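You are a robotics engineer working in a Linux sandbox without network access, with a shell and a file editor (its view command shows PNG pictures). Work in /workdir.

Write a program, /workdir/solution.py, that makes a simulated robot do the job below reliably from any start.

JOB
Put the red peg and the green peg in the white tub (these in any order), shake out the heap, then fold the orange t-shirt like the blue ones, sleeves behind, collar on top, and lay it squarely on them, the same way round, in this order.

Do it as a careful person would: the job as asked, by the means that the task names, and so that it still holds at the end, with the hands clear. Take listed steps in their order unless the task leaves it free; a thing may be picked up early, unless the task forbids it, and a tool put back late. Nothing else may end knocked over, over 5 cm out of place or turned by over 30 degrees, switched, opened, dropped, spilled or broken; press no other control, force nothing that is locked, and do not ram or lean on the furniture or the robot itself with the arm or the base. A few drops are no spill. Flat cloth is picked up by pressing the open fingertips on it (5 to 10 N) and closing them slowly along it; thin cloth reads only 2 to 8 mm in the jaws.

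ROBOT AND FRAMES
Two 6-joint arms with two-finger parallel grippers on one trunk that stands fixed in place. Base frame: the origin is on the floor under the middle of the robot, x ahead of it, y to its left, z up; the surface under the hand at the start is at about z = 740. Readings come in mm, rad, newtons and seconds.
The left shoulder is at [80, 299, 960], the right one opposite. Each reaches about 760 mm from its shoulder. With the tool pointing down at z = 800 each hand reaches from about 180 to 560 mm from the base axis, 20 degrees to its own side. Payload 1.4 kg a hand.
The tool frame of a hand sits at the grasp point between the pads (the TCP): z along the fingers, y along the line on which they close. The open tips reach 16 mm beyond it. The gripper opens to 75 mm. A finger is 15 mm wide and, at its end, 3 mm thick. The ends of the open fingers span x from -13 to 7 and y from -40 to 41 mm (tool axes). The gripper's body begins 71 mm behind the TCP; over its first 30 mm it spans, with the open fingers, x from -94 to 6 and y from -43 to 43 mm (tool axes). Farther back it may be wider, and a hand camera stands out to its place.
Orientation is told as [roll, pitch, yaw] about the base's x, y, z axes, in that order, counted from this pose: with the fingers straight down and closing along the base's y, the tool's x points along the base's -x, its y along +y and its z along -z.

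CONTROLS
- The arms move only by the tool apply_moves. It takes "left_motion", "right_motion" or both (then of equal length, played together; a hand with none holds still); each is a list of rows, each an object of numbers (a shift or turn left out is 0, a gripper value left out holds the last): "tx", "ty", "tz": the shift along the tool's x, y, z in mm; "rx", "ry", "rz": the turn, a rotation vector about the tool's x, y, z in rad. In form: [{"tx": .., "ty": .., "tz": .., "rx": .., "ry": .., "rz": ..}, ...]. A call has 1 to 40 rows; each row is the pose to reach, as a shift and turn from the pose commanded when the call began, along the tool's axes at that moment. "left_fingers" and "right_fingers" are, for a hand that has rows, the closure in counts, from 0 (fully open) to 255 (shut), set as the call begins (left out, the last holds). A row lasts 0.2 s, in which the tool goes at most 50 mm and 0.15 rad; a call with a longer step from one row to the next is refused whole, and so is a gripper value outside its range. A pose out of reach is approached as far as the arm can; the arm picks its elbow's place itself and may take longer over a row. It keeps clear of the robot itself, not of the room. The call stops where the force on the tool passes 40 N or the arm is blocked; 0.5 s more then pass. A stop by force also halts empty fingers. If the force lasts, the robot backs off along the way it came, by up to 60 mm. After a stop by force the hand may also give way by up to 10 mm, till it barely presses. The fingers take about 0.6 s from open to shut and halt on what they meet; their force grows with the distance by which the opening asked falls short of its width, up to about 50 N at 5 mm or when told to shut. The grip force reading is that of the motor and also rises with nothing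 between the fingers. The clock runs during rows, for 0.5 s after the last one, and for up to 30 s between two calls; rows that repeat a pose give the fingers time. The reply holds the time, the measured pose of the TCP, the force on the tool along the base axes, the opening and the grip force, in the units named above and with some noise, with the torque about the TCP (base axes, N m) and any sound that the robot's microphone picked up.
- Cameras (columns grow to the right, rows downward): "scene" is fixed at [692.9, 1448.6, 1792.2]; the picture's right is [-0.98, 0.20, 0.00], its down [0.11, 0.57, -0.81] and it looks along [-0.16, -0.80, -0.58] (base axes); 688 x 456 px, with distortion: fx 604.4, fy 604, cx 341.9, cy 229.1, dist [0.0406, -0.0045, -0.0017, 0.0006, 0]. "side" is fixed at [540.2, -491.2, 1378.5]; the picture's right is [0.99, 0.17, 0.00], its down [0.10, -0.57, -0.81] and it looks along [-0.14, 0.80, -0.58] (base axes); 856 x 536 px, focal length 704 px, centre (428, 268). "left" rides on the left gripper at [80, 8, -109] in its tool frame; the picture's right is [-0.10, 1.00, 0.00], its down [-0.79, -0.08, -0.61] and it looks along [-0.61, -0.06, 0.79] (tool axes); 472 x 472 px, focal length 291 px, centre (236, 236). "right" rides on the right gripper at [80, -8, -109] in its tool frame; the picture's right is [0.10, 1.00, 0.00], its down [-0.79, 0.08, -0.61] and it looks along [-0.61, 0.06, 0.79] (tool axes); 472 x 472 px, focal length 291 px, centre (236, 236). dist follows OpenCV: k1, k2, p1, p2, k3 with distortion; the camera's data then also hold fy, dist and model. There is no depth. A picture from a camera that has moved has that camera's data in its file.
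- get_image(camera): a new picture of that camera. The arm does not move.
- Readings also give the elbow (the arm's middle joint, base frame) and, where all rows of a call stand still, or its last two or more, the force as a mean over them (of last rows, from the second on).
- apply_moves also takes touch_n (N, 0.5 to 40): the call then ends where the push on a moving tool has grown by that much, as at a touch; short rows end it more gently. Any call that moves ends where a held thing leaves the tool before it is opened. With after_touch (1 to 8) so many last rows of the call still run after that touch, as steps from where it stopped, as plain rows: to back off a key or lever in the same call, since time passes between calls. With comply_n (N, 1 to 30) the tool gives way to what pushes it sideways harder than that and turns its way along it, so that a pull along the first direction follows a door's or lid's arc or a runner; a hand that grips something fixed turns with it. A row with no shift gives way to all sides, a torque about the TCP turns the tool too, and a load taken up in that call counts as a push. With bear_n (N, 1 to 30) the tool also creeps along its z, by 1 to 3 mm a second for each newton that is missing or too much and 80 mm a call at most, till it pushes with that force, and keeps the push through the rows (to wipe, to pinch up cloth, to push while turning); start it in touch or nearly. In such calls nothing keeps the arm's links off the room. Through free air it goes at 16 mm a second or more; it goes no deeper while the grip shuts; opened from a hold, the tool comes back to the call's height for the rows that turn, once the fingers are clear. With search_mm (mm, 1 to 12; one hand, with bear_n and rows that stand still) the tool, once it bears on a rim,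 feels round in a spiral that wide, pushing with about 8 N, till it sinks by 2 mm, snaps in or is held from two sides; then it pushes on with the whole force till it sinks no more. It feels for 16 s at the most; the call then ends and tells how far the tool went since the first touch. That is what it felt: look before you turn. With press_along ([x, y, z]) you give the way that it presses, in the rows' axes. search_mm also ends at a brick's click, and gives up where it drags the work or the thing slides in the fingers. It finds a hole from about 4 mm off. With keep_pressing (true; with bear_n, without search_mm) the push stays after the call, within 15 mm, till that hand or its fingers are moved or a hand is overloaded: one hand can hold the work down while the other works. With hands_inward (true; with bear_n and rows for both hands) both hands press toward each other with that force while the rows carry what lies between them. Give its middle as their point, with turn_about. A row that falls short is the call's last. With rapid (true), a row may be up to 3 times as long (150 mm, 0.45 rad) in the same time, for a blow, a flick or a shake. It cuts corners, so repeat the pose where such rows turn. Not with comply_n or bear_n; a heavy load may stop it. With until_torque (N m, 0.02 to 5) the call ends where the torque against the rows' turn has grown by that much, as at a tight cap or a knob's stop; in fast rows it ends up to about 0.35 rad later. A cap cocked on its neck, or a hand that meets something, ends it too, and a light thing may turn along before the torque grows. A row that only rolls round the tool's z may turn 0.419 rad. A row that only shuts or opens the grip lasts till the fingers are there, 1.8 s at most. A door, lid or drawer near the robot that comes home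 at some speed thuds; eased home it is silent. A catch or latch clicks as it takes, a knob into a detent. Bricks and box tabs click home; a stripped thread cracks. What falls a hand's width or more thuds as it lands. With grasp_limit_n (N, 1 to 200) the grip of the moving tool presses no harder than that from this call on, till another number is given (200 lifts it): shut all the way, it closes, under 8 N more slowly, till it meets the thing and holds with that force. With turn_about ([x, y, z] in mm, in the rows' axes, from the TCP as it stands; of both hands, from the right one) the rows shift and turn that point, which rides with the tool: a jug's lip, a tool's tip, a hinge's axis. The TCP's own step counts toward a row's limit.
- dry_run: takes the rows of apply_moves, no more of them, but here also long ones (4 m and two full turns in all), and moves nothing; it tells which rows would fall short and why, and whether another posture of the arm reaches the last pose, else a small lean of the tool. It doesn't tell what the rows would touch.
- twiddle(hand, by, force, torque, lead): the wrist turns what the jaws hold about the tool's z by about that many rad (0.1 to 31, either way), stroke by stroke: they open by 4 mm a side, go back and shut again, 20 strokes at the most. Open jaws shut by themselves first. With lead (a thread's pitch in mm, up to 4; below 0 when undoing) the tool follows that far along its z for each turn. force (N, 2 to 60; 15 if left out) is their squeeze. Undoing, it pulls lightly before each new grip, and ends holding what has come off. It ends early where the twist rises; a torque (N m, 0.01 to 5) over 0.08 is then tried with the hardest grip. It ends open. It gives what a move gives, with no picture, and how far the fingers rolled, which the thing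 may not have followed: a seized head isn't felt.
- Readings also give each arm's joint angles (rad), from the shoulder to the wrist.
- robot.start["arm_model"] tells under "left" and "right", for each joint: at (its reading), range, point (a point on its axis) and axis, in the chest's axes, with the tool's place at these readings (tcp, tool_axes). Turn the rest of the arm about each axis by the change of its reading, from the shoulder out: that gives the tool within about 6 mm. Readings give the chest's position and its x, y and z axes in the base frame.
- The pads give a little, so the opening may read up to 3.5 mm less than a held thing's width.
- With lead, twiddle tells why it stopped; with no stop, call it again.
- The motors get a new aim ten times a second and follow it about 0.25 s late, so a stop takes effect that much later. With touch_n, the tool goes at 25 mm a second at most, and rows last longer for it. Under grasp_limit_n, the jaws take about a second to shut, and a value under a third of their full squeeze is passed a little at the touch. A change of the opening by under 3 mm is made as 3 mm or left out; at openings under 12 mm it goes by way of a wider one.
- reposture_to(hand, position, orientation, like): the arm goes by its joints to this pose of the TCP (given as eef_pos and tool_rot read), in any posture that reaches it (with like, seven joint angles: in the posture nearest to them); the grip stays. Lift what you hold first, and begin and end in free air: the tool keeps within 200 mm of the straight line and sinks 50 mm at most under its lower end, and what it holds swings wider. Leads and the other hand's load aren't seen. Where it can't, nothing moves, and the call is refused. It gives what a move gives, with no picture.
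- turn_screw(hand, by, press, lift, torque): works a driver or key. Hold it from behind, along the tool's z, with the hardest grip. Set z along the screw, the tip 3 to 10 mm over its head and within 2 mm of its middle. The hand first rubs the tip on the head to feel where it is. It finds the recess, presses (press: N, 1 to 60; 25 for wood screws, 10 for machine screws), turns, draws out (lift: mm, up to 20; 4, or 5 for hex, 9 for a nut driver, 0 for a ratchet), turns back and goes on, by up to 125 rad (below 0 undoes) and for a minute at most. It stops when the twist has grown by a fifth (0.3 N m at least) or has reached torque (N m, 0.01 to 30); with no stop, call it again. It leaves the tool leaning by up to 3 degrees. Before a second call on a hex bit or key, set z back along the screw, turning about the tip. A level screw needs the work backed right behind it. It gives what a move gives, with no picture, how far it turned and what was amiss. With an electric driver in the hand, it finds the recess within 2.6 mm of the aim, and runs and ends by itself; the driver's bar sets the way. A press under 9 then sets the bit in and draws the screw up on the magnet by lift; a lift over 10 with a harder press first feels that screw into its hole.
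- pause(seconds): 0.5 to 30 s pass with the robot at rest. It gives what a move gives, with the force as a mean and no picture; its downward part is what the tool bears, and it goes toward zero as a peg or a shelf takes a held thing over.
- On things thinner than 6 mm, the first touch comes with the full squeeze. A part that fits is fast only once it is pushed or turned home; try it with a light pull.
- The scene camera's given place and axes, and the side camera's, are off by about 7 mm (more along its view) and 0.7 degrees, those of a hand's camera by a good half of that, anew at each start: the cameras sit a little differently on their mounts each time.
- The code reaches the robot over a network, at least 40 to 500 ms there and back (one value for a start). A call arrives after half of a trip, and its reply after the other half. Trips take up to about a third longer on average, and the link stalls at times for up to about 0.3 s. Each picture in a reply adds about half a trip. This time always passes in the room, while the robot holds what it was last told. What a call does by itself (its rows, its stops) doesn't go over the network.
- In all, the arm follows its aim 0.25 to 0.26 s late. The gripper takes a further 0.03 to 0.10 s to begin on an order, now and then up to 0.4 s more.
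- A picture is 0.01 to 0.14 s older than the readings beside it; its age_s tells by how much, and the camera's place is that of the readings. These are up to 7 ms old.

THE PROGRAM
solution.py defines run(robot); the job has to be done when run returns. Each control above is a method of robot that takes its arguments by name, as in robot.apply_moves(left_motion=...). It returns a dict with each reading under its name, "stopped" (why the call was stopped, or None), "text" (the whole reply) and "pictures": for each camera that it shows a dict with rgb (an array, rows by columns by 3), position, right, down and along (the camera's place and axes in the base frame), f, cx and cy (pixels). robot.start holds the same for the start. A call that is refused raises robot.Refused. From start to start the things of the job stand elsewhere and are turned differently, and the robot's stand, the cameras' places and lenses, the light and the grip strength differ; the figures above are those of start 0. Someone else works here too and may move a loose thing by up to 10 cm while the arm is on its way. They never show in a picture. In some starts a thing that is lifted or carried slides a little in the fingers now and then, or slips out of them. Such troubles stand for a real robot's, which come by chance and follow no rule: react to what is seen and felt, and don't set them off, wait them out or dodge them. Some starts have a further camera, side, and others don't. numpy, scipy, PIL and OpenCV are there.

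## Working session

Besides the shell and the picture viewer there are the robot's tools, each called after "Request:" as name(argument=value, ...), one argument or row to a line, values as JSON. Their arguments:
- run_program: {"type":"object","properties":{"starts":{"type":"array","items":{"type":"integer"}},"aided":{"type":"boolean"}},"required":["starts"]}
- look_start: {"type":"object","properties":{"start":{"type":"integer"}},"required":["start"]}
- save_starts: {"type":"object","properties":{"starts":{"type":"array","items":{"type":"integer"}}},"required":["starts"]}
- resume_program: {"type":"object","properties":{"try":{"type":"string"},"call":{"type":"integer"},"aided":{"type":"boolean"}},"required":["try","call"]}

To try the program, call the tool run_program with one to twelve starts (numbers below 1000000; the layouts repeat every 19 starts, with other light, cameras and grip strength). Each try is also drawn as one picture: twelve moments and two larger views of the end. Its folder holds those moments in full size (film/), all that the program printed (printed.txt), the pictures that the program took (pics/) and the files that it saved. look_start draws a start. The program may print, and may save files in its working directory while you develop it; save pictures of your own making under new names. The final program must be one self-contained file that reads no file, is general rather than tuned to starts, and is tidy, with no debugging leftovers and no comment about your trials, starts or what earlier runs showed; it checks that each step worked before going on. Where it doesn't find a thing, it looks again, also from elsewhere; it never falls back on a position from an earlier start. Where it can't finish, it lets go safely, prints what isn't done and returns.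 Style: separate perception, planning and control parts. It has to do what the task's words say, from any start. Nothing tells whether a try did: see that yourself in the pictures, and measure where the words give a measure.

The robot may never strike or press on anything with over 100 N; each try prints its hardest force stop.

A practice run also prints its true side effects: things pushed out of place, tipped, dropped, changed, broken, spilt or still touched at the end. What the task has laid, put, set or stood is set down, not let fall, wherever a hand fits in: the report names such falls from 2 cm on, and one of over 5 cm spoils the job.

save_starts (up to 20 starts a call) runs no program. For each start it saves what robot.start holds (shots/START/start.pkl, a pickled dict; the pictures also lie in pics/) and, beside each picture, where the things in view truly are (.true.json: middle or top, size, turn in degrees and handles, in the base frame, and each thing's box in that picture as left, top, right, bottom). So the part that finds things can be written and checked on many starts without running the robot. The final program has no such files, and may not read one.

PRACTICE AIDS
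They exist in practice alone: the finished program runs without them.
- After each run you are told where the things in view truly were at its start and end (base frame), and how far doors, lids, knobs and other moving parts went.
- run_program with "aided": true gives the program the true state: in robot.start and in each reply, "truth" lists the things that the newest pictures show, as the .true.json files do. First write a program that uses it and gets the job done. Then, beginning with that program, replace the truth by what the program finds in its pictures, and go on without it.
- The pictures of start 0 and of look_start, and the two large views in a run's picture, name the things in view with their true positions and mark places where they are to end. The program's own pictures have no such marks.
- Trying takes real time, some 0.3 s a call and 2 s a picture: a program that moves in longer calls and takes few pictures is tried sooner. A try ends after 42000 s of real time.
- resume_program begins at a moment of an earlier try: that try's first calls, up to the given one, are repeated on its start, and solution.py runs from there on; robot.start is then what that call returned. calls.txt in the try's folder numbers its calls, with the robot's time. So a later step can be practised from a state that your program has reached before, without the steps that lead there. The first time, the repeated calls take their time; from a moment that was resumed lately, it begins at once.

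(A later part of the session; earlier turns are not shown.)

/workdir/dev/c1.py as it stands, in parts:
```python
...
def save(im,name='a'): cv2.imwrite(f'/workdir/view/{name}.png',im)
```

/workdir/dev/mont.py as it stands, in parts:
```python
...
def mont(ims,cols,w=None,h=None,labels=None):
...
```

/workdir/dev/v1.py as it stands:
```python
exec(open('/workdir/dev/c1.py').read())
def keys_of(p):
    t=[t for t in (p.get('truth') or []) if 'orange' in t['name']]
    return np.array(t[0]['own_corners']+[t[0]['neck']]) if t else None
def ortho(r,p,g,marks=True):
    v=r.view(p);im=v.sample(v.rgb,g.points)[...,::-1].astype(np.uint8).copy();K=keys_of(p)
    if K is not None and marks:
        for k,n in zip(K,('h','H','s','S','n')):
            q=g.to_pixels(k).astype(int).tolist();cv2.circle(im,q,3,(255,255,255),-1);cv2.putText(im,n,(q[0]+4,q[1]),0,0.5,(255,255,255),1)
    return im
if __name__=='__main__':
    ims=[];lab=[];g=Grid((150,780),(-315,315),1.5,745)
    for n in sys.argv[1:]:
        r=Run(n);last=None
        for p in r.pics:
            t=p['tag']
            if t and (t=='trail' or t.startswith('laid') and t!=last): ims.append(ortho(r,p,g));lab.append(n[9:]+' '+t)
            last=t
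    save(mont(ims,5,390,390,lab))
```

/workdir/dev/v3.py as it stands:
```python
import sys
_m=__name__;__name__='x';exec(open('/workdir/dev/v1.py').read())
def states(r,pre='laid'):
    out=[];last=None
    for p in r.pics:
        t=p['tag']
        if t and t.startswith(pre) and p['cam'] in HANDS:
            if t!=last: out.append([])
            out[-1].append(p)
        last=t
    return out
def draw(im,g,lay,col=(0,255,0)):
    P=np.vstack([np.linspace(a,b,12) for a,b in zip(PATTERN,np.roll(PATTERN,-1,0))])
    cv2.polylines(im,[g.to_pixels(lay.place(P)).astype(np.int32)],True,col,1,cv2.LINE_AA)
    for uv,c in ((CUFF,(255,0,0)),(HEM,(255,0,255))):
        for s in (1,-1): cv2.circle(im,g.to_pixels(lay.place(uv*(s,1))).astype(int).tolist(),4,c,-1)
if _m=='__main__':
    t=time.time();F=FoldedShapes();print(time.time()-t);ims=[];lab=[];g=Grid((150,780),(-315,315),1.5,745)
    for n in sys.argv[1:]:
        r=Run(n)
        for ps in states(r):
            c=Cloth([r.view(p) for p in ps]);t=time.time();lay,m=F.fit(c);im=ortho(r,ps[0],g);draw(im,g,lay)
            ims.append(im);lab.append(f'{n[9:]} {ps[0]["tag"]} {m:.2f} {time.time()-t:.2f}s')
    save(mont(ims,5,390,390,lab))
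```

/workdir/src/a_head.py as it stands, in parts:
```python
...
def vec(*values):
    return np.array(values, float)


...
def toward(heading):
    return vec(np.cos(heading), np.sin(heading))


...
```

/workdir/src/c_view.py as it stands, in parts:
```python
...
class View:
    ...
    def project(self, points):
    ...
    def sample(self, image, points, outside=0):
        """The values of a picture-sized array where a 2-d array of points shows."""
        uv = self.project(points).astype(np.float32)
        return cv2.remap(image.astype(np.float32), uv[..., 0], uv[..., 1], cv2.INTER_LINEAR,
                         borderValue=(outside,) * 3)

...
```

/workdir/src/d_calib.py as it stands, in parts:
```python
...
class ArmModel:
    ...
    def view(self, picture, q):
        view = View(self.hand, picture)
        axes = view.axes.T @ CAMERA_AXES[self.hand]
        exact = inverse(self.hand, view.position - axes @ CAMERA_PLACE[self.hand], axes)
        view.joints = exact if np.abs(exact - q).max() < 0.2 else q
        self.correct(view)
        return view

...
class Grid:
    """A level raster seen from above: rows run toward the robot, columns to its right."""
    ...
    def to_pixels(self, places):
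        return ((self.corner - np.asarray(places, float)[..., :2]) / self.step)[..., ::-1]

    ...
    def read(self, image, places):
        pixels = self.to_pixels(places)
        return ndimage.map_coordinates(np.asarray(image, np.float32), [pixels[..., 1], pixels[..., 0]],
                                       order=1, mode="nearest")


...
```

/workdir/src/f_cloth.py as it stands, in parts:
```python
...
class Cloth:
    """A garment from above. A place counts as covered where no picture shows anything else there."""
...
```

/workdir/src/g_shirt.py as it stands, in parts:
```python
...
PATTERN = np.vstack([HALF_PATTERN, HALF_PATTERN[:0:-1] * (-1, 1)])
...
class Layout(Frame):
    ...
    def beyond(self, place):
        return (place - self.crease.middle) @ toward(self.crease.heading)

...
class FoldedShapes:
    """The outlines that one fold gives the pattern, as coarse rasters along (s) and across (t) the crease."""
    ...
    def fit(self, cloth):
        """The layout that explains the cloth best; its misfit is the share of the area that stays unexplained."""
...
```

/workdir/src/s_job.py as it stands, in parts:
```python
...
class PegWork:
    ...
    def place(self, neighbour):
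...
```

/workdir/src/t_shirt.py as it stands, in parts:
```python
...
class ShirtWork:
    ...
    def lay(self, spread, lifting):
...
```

```bash
cd /workdir; grep -h -c . runs/008_*/notes.txt | tr '\n' ' '; for n in 12 13 14 15 16 17 18 19 20 21 22 23; do echo "== $n"; grep "TROUBLE\|STOP\|short by\|REFUSED\|END\|Trouble:\|Error" runs/008_start$n/notes.txt | cut -c1-170; done
cat > dev/v4.py <<'E'
import sys
_mm=__name__;__name__='x';exec(open('/workdir/dev/v3.py').read())
F=FoldedShapes()
def panel(r,ps,g,fit=True):
    c=Cloth([r.view(p) for p in ps]);lay=F.fit(c);k=int(ps[0]['tag'][1:])
    V=[r.view(p) for p in ps[:2]];im=ortho(r,ps[0],g);im2=ortho(r,ps[1],g);m=V[0].sample(V[0].hidden,g.points,1)>0.1;im[m]=im2[m]
    if fit and lay.misfit<0.4: 
        P=lay.place(np.vstack([np.linspace(a,b,12) for a,b in zip(PATTERN,np.roll(PATTERN,-1,0))]));b=lay.beyond(P);P=P-2*np.minimum(b,0)[:,None]*toward(lay.crease.heading)
        cv2.polylines(im,[g.to_pixels(P).astype(np.int32)],True,(0,255,0) if lay.misfit<0.25 else (0,120,0),1,cv2.LINE_AA)
    for h,p,j,n in r.kept.get('pinch',[]):
        if n==k: cv2.line(im,g.to_pixels(p-22*j).astype(int).tolist(),g.to_pixels(p+22*j).astype(int).tolist(),(255,255,0) if h=='left' else (255,0,0),2)
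    return im,f'{r.name[9:]} s{k} m{lay.misfit:.2f} a{c.area/100:.0f}'
if _mm=='__main__':
    g=Grid((170,770),(-290,310),2.4,745);ims=[];lab=[];cols=8
    for n in sys.argv[2:]:
        r=Run(sys.argv[1]+'_start'+n);S=states(r,'s')[1:]
        for ps in S:
            a,b=panel(r,ps,g);ims.append(a);lab.append(b)
    save(mont(ims,cols,245,245,lab))
E
python3 dev/v4.py 008 12 13 14 15 16 17
```

```text
42 45 31 31 41 41 42 42 35 44 44 27 == 12
<run_path>.Trouble: the t-shirt did not come to lie flat
== 13
[87 166s 28m] TROUBLE lay a place is out of reach 2.9 2.9
[101 205s 37m] TROUBLE lay a place is out of reach 2.5 4.0
<run_path>.Trouble: the t-shirt did not come to lie flat
== 14
[110 230s 44m] END Box([ 443. -358.] [177. 214.] -17 over 5 fill 0.86)
== 15
[108 216s 43m] END Box([ 420. -317.] [206. 216.] -43 over 17 fill 0.85)
== 16
<run_path>.Trouble: the t-shirt did not come to lie flat
== 17
<run_path>.Trouble: the t-shirt did not come to lie flat
== 18
[94 179s 29m] right hand out of reach, approached as far as the arm can: row 15 (row 15: the arm would meet the other arm; short by 13.0 mm and 0.052 rad)
[94 179s 29m] TROUBLE pinch a move fell short 44.5 44.0
<run_path>.Trouble: a move fell short
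== 19
<run_path>.Trouble: the t-shirt did not come to lie flat
== 20
[76 126s 20m] TROUBLE pinch the cloth is not between the fingers 2.5 0.0
[113 227s 43m] END Box([ 493. -392.] [181. 212.] -26 over 9 fill 0.86)
== 21
[87 149s 28m] right hand out of reach, approached as far as the arm can: row 1 (row 1: the arm can't take that pose from this posture; short by 0.0 mm and 0.052 rad)
[87 149s 28m] TROUBLE lay a move fell short 44.2 43.4
<run_path>.Trouble: the t-shirt did not come to lie flat
== 22
[60 91s 4m] TROUBLE pinch the cloth is not between the fingers 0.3 75.0
[91 182s 32m] right hand out of reach, approached as far as the arm can: row 10 (row 10: joint 4 at its end (1 is at the shoulder); short by 13.0 mm and 0.035 rad)
[91 182s 32m] TROUBLE lay a move fell short 1.9 2.4
<run_path>.Trouble: the t-shirt did not come to lie flat
== 23
[103 202s 37m] END Box([ 449. -389.] [163. 257.] -26 over 16 fill 0.80)
```

View /workdir/view/a.png

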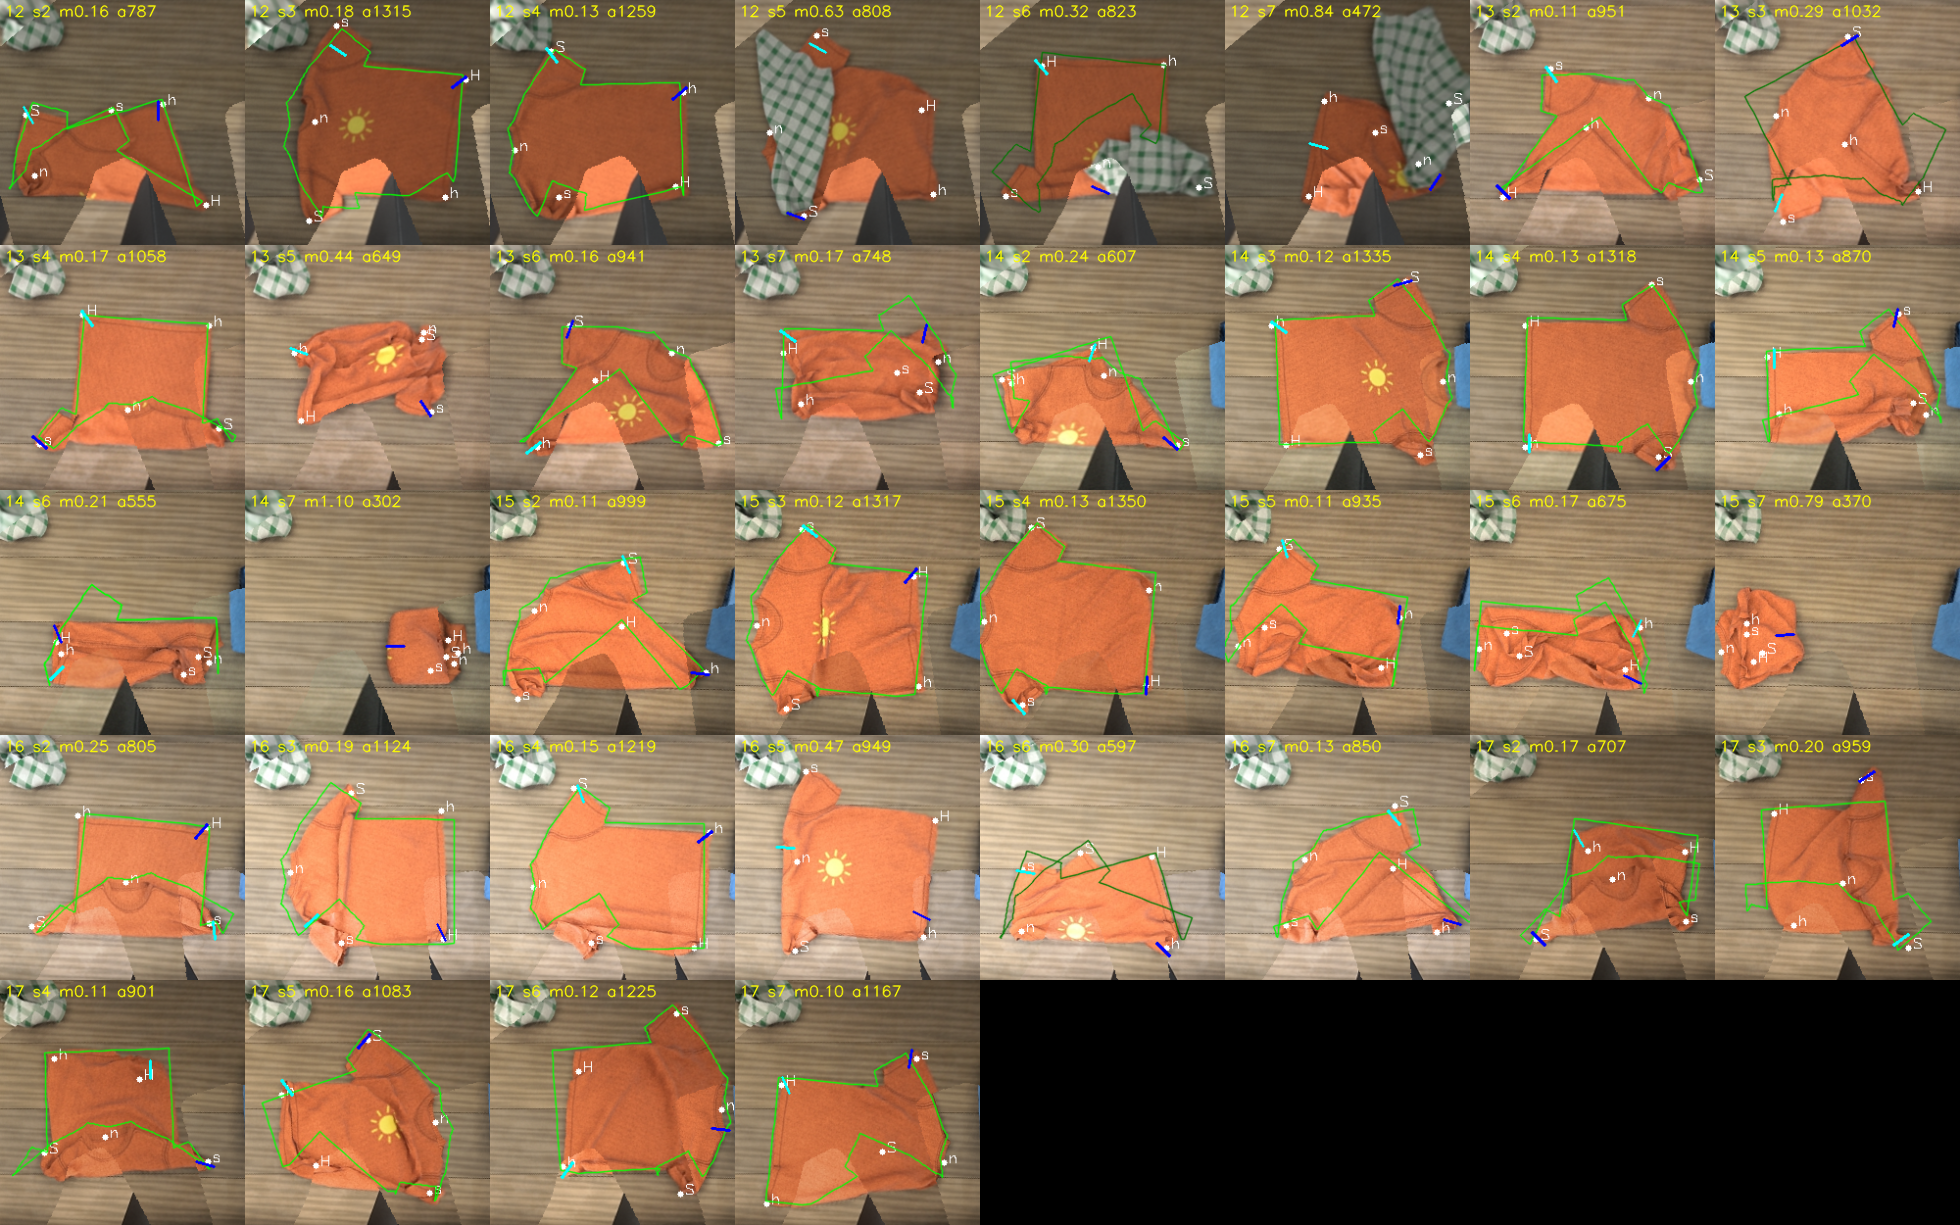

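```bash
cd /workdir; python3 dev/v4.py 008 18 19 20 21 22 23; cp view/a.png view/b.png
cat > dev/v5.py <<'E'
import sys
__name__='x';exec(open('/workdir/dev/v4.py').read())
ims=[];lab=[]
for n in sys.argv[2:]:
    r=Run(sys.argv[1]+'_start'+n);S=states(r,'s')
    for ps in S[-4:]:
        c=Cloth([r.view(p) for p in ps]);m=(c.outline.max(0)+c.outline.min(0))/2;R=max(150,np.ptp(c.outline,axis=0).max()/2+15)
        a,b=panel(r,ps,Grid((m[0]-R,m[0]+R),(m[1]-R,m[1]+R),R/165,747),False);ims.append(a);lab.append(b)
    x=[p for p in r.pics if p['tag']=='x'+S[-1][0]['tag'][1:] and p['cam']=='scene']
    if x:
        v=r.view(x[-1]);u,w=v.project(vec(*x[-1]['state']['right_eef_pos'])-(0,0,100)).astype(int);ims.append(v.rgb[max(w-55,0):w+55,u-55:u+55,::-1]);lab.append('')
    else: ims.append(ims[-1]*0);lab.append('')
    e=[p for p in r.pics if p['tag']=='end']
    if e:
        m=Cloth([r.view(e[-1])],z=795).middle;ims.append(ortho(r,e[-1],Grid((m[0]-170,m[0]+170),(m[1]-170,m[1]+170),1,790),False));lab.append('end')
    else: ims.append(ims[-1]*0);lab.append('')
save(mont(ims,6,330,330,lab))
E
python3 dev/v5.py 008 14 15 20 23
```

```text
(no output)
```

View /workdir/view/b.png

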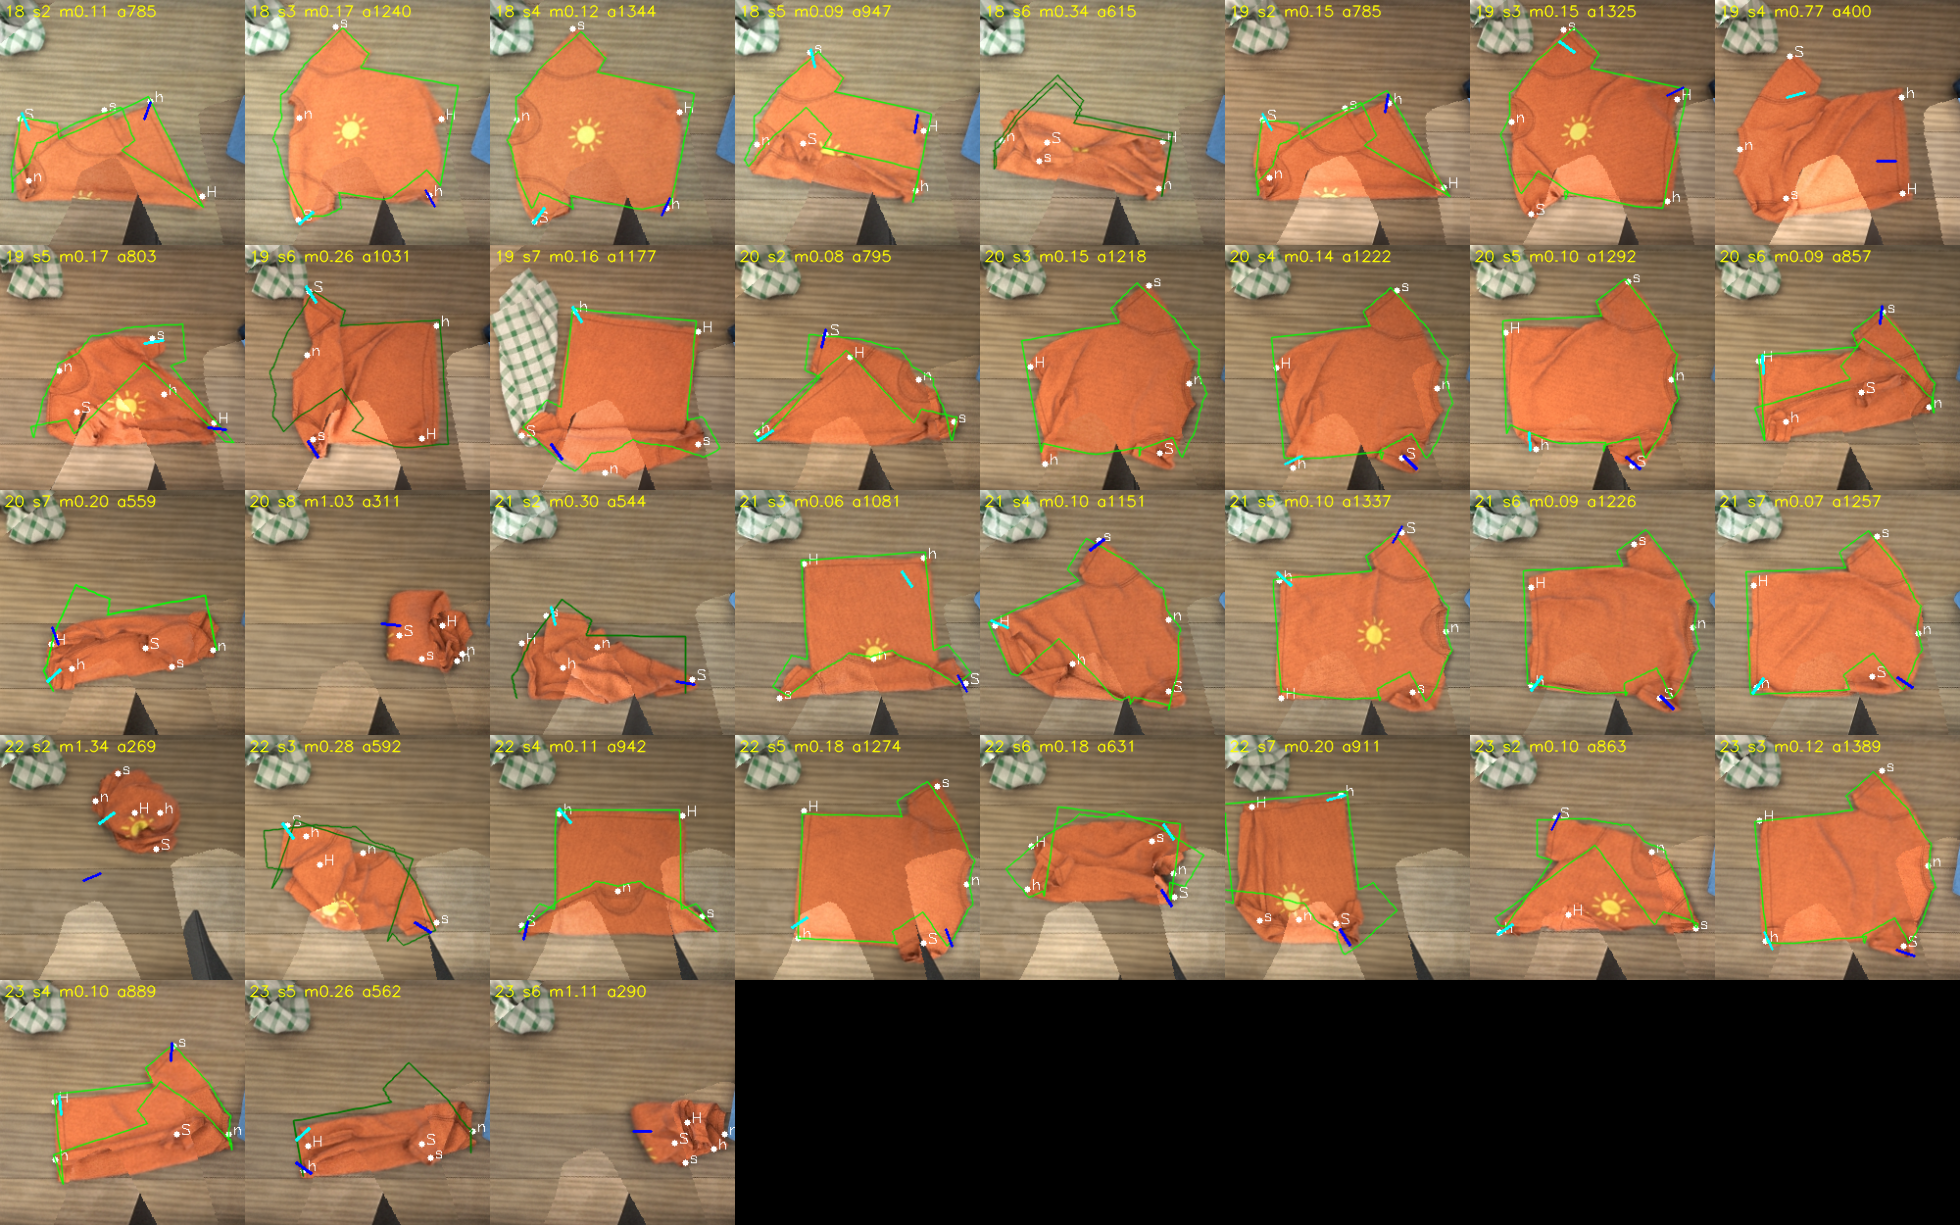

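View /workdir/view/a.png

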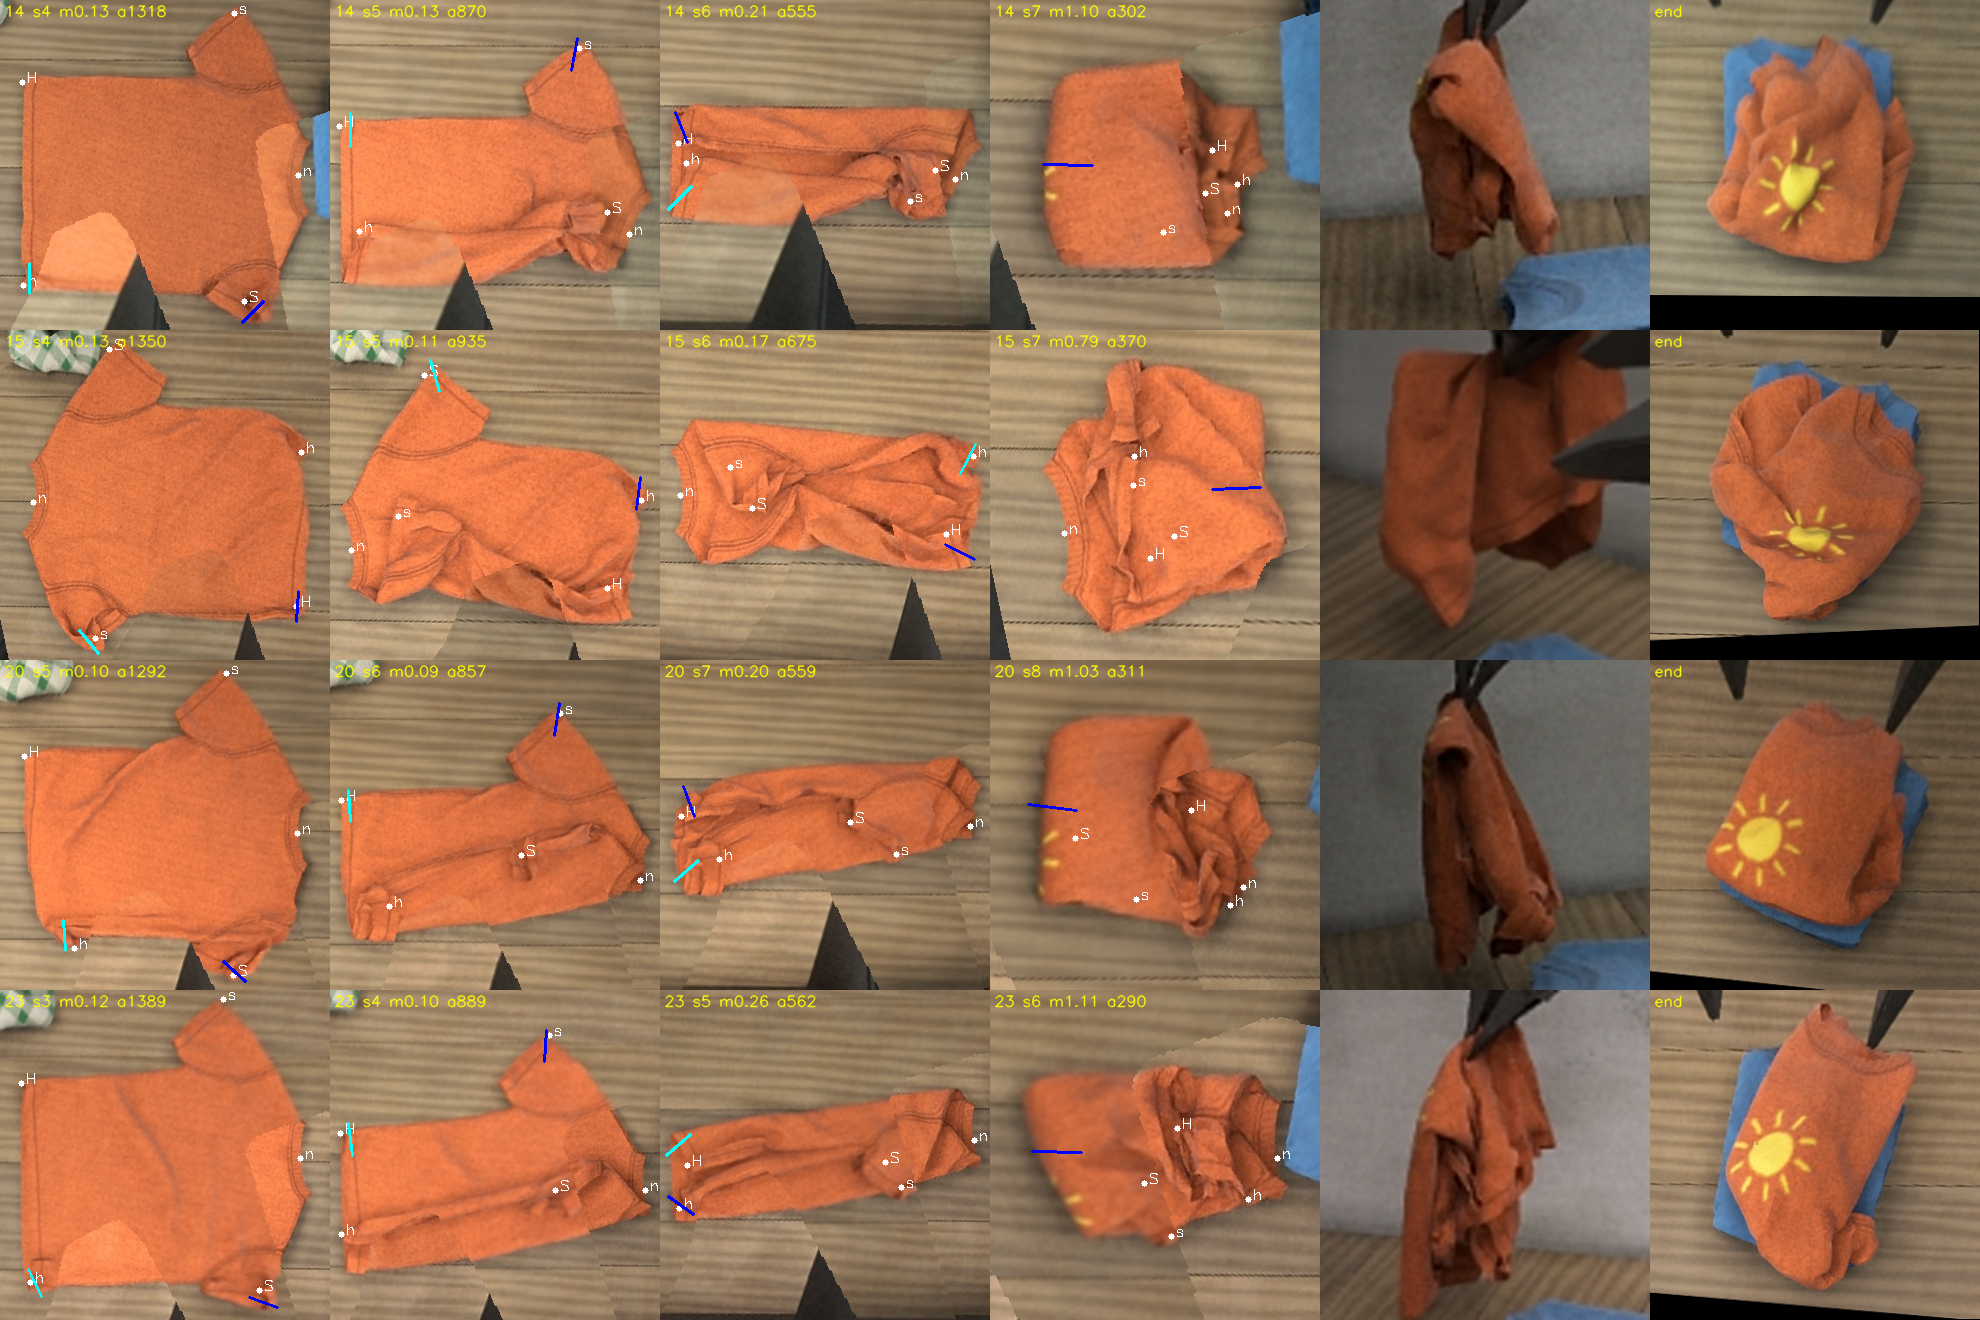

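```bash
cd /workdir && wc -l src/*.py dev/*.py && cat src/a_head.py src/b_kin.py src/c_view.py
```

```text
    48 src/a_head.py
    90 src/b_kin.py
   104 src/c_view.py
   282 src/d_calib.py
    48 src/e_things.py
   102 src/f_cloth.py
   114 src/g_shirt.py
   225 src/m_paths.py
   129 src/n_moves.py
   147 src/r_rig.py
   126 src/s_job.py
   196 src/t_shirt.py
   128 dev/ba.py
    20 dev/c0.py
    32 dev/c1.py
    23 dev/e1.py
    18 dev/e2.py
    38 dev/e3.py
    85 dev/e4.py
    20 dev/e5.py
     9 dev/ed.py
    68 dev/fake.py
    16 dev/kin0.py
    15 dev/mont.py
    27 dev/rig0.py
    43 dev/spy.py
    30 dev/t1.py
    25 dev/t10.py
    17 dev/t11.py
    19 dev/t12.py
    22 dev/t13.py
     7 dev/t14.py
    35 dev/t15.py
    15 dev/t16.py
    23 dev/t17.py
    14 dev/t18.py
    17 dev/t19.py
    25 dev/t2.py
    25 dev/t20.py
    12 dev/t21.py
    11 dev/t22.py
     8 dev/t23.py
    12 dev/t3.py
    18 dev/t4.py
    20 dev/t5.py
    19 dev/t6.py
    16 dev/t7.py
    13 dev/t8.py
    20 dev/t9.py
    31 dev/tap.py
    19 dev/v1.py
    13 dev/v2.py
    24 dev/v3.py
    19 dev/v4.py
    17 dev/v5.py
  2699 total
import collections
import functools
import itertools

import cv2
import numpy as np
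from scipy import ndimage, optimize
from scipy.spatial.transform import Rotation

HANDS = ("left", "right")
SIDE = {"left": 1.0, "right": -1.0}
OTHER = {"left": "right", "right": "left"}
UP = np.array([0.0, 0.0, 1.0])
TOOL_DOWN = np.diag([-1.0, 1.0, -1.0])
Spot = collections.namedtuple("Spot", "middle heading")


def vec(*values):
    return np.array(values, float)


def unit(v):
    return np.asarray(v, float) / (np.linalg.norm(v) + 1e-12)


def turn(rotvec):
    return cv2.Rodrigues(np.asarray(rotvec, float))[0]


def rotvec_of(matrix):
    return Rotation.from_matrix(matrix).as_rotvec()


def wrap(angle):
    return (angle + np.pi) % (2 * np.pi) - np.pi


def heading_of(v):
    return np.arctan2(v[1], v[0])


def toward(heading):
    return vec(np.cos(heading), np.sin(heading))


def blend(at, marks, rows):
    """Rows interpolated between those given at the marks."""
    return np.stack([np.interp(at, marks, column) for column in np.transpose(rows)], -1)


# ---------------------------------------------------------------- arm geometry (all of it takes stacks of poses)
BASE = {hand: vec(60.0, 300.0 * SIDE[hand], 960.0) for hand in HANDS}
SHOULDER_OUT, UPPER_ARM, FOREARM, FOREARM_RISE, WRIST_LINK = 20.0, 264.0, 245.0, 60.0, 74.0
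WRIST_TO_TCP = vec(44.0, 0.0, 166.3)
TOOL_AHEAD = np.array([[0.0, 0.0, 1.0], [0.0, 1.0, 0.0], [-1.0, 0.0, 0.0]])
JOINT_LOW = vec(-2.58, -1.535, 0.42, -1.535, 0.035, -2.059)
JOINT_HIGH = vec(3.01, 2.059, 3.054, 1.535, 3.106, 2.059)
HAND_SPHERES = np.array([[-3, -18, 0, 16], [-3, 18, 0, 16], [-12, -26, -42, 24], [-12, 26, -42, 24],
                         [-20, -22, -85, 30], [-20, 22, -85, 30], [-68, -22, -85, 30], [-68, 22, -85, 30],
                         [-44, 0, -125, 34], [25, 0, -125, 14], [55, 0, -120, 14], [85, 0, -115, 22]], float)


def rot(axis, angles):
    matrix = np.zeros(np.shape(angles) + (3, 3))
    i, j = (axis + 1) % 3, (axis + 2) % 3
    matrix[..., axis, axis] = 1
    matrix[..., i, i] = matrix[..., j, j] = np.cos(angles)
    matrix[..., j, i] = np.sin(angles)
    matrix[..., i, j] = -matrix[..., j, i]
    return matrix


def flat_turn(angles):
    return rot(2, angles)[..., :2, :2]


def attitude(jaw, lean=0.0, tilt=0.0):
    """Tool axes: the jaws close along the heading jaw; the fingers lean about that line, then tilt along it."""
    return rot(2, jaw - np.pi / 2) @ rot(1, -lean) @ rot(0, tilt) @ TOOL_DOWN


def links(hand, q):
    """The shoulder, elbow, wrist bend, wrist centre, wrist motor and TCP, and the tool's axes."""
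    s = SIDE[hand]
    q = np.moveaxis(q, -1, 0)
    heading = rot(2, -s * q[0])
    fore = heading @ rot(1, q[1] + q[2] - np.pi / 2)
    last = fore @ rot(1, q[3])
    axes = last @ rot(2, s * (q[4] - np.pi / 2)) @ rot(0, -s * q[5]) @ TOOL_AHEAD
    shoulder = BASE[hand] + heading[..., 0] * SHOULDER_OUT
    elbow = shoulder + (heading @ rot(1, q[1]))[..., 2] * UPPER_ARM
    bend = elbow + fore @ vec(FOREARM, 0, FOREARM_RISE)
    wrist = bend + last[..., 0] * WRIST_LINK
    return (shoulder, elbow, bend, wrist, wrist + last[..., 2] * 70, wrist + axes @ WRIST_TO_TCP), axes


def forward(hand, q):
    points, axes = links(hand, q)
    return points[-1], axes


def inverse(hand, pos, axes):
    """Joint angles for a tool pose; they hold NaN where the wrist lies beyond the arm's length."""
    s = SIDE[hand]
    x, y, z = np.moveaxis(pos - axes @ WRIST_TO_TCP - BASE[hand], -1, 0)
    heading = np.arctan2(y, x)
    local = rot(2, -heading) @ axes @ TOOL_AHEAD.T
    pitch = np.arctan2(-local[..., 2, 0], local[..., 0, 0])
    swing = np.arcsin(np.clip(local[..., 1, 0], -1, 1))
    roll = np.arctan2(-local[..., 1, 2], local[..., 1, 1])
    out = np.hypot(x, y) - SHOULDER_OUT - WRIST_LINK * np.cos(pitch)
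    rise = z + WRIST_LINK * np.sin(pitch)
    fore = np.hypot(FOREARM, FOREARM_RISE)
    cos_bend = (out ** 2 + rise ** 2 - UPPER_ARM ** 2 - fore ** 2) / (2 * UPPER_ARM * fore)
    bend = np.arccos(np.where(np.abs(cos_bend) > 1, np.nan, cos_bend))
    shoulder = np.arctan2(out, rise) - np.arctan2(fore * np.sin(bend), UPPER_ARM + fore * cos_bend)
    elbow = bend + np.arctan2(FOREARM_RISE, FOREARM)
    return np.stack([-s * heading, shoulder, elbow, pitch - shoulder - elbow + np.pi / 2,
                     np.pi / 2 + s * swing, -s * roll], -1)


def joint_room(q):
    """How far the nearest joint is from its stop, in rad; negative out of reach."""
    return np.nan_to_num(np.minimum(q - JOINT_LOW, JOINT_HIGH - q).min(-1), nan=-1.0)


def hull_spheres(hand, q):
    """Centres and radii of spheres that enclose the arm, from the shoulder outward."""
    (shoulder, elbow, bend, wrist, motor, tcp), axes = links(hand, q)
    chain = [*np.linspace(shoulder, elbow, 5), *(np.linspace(elbow, bend, 6)[1:] + 15 * UP), bend, wrist, motor]
    gripper = tcp[..., None, :] + HAND_SPHERES[:, :3] @ np.swapaxes(axes, -1, -2)
    return np.concatenate([np.stack(chain, -2), gripper], -2), np.r_[[45] * 11, 36, 42, HAND_SPHERES[:, 3]]


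def arm_gap(q_left, q_right):
    (a, radii), (b, _) = hull_spheres("left", q_left), hull_spheres("right", q_right)
    squares = (a ** 2).sum(-1)[..., None] + (b ** 2).sum(-1)[..., None, :] - 2 * a @ np.swapaxes(b, -1, -2)
    return (np.sqrt(np.abs(squares)) - radii[:, None] - radii).min((-1, -2))


# ---------------------------------------------------------------- perception: pictures
TABLE_Z = 740.0


def disc(radius):
    return cv2.getStructuringElement(cv2.MORPH_ELLIPSE, (2 * radius + 1, 2 * radius + 1))


def grow(mask, radius):
    return cv2.dilate(mask.astype(np.uint8), disc(radius)) > 0


def shrink(mask, radius):
    return cv2.erode(mask.astype(np.uint8), disc(radius)) > 0


def blur(image, sigma):
    return cv2.GaussianBlur(image.astype(np.float32), (0, 0), sigma)


def blobs(mask, least=1):
    """The connected parts of a mask, largest first."""
    _, labels, stats, _ = cv2.connectedComponentsWithStats(mask.astype(np.uint8))
    order = np.argsort(-stats[1:, cv2.CC_STAT_AREA])[:12] + 1
    return [labels == i for i in order if stats[i, cv2.CC_STAT_AREA] >= least]


def pixels_of(mask):
    return np.argwhere(mask)[:, ::-1].astype(float)


class View:
    """A picture with its camera. The rows of axes are the picture's right, down and along."""

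    def __init__(self, camera, picture):
        self.camera = camera
        self.rgb = np.asarray(picture["rgb"], np.uint8)
        self.position = np.array(picture["position"], float)
        u, _, vt = np.linalg.svd(np.array([picture[k] for k in ("right", "down", "along")], float))
        self.axes = u @ vt
        self.focal = vec(picture["f"], picture.get("fy", picture["f"]))
        self.centre = vec(picture["cx"], picture["cy"]) - 0.5
        self.dist = None if picture.get("dist") is None else np.array(picture["dist"], float)
        self.hidden = np.zeros(self.rgb.shape[:2], bool)

    def project(self, points):
        local = (np.asarray(points) - self.position) @ self.axes.T
        xy = local[..., :2] / np.maximum(local[..., 2:], 1e-3)
        if self.dist is not None:
            k1, k2, p1, p2, k3 = self.dist[:5]
            x, y = np.clip(xy[..., 0], -3, 3), np.clip(xy[..., 1], -3, 3)
            r2 = np.minimum(x * x + y * y, 1.5)
            gain = 1 + r2 * (k1 + r2 * (k2 + r2 * k3))
            xy = np.stack([x * gain + 2 * p1 * x * y + p2 * (r2 + 2 * x * x),
                           y * gain + p1 * (r2 + 2 * y * y) + 2 * p2 * x * y], -1)
        return np.clip(xy * self.focal + self.centre, -1e4, 1e4)

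    def local_rays(self, pixels):
        xy = (np.asarray(pixels, float) - self.centre) / self.focal
        if self.dist is not None:
            xy = cv2.undistortPoints(xy.reshape(-1, 1, 2), np.eye(3), self.dist).reshape(xy.shape)
        return np.concatenate([xy, np.ones_like(xy[..., :1])], -1)

    def on_level(self, pixels, z):
        rays = self.local_rays(pixels) @ self.axes
        return self.position + rays * ((z - self.position[2]) / np.minimum(rays[..., 2:], -1e-3))

    def sample(self, image, points, outside=0):
        """The values of a picture-sized array where a 2-d array of points shows."""
        uv = self.project(points).astype(np.float32)
        return cv2.remap(image.astype(np.float32), uv[..., 0], uv[..., 1], cv2.INTER_LINEAR,
                         borderValue=(outside,) * 3)

    def hide(self, centres, radii):
        """Marks as hidden what lies behind some spheres."""
        mask = self.hidden.astype(np.uint8)
        depths = (centres - self.position) @ self.axes[2]
        for pixel, radius, depth in zip(self.project(centres), radii, depths):
            if depth > 2 * radius:
                cv2.circle(mask, pixel.astype(int).tolist(), int(self.focal[0] * radius / depth), 1, -1)
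        self.hidden = mask > 0

    def colours(self):
        return Colours(self.rgb)


class Colours:
    """Colour classes from log ratios of the channels, which light and exposure hardly change."""

    def __init__(self, rgb):
        smooth = blur(rgb, 0.8)
        logs = np.log(smooth + 4)
        rg, gb = logs[..., 0] - logs[..., 1], logs[..., 1] - logs[..., 2]
        self.rg, self.gb, self.light = rg, gb, smooth.max(-1)
        lit = self.light > 28
        self.red = (rg > 0.55) & (gb < 0.42 * rg) & lit
        self.orange = (rg > 0.41) & (gb > 0.3 * rg) & lit
        self.yellow = (gb > 0.62) & (gb > 0.42 + 0.75 * rg) & (rg > -0.08) & (self.light > 60)
        self.green = ndimage.binary_propagation((rg < -0.3) & (gb > 0.46) & lit, mask=(rg < -0.25) & (gb > 0.33) & lit)
        self.blue = (rg < -0.16) & (gb < -0.12) & (self.light > 15)
        self.wood = (rg > 0.05) & (rg < 0.33) & (gb > 0.11) & (gb < 0.48) & (self.light > 45)
        self.grey = (np.abs(rg) < 0.14) & (np.abs(gb) < 0.14)
```

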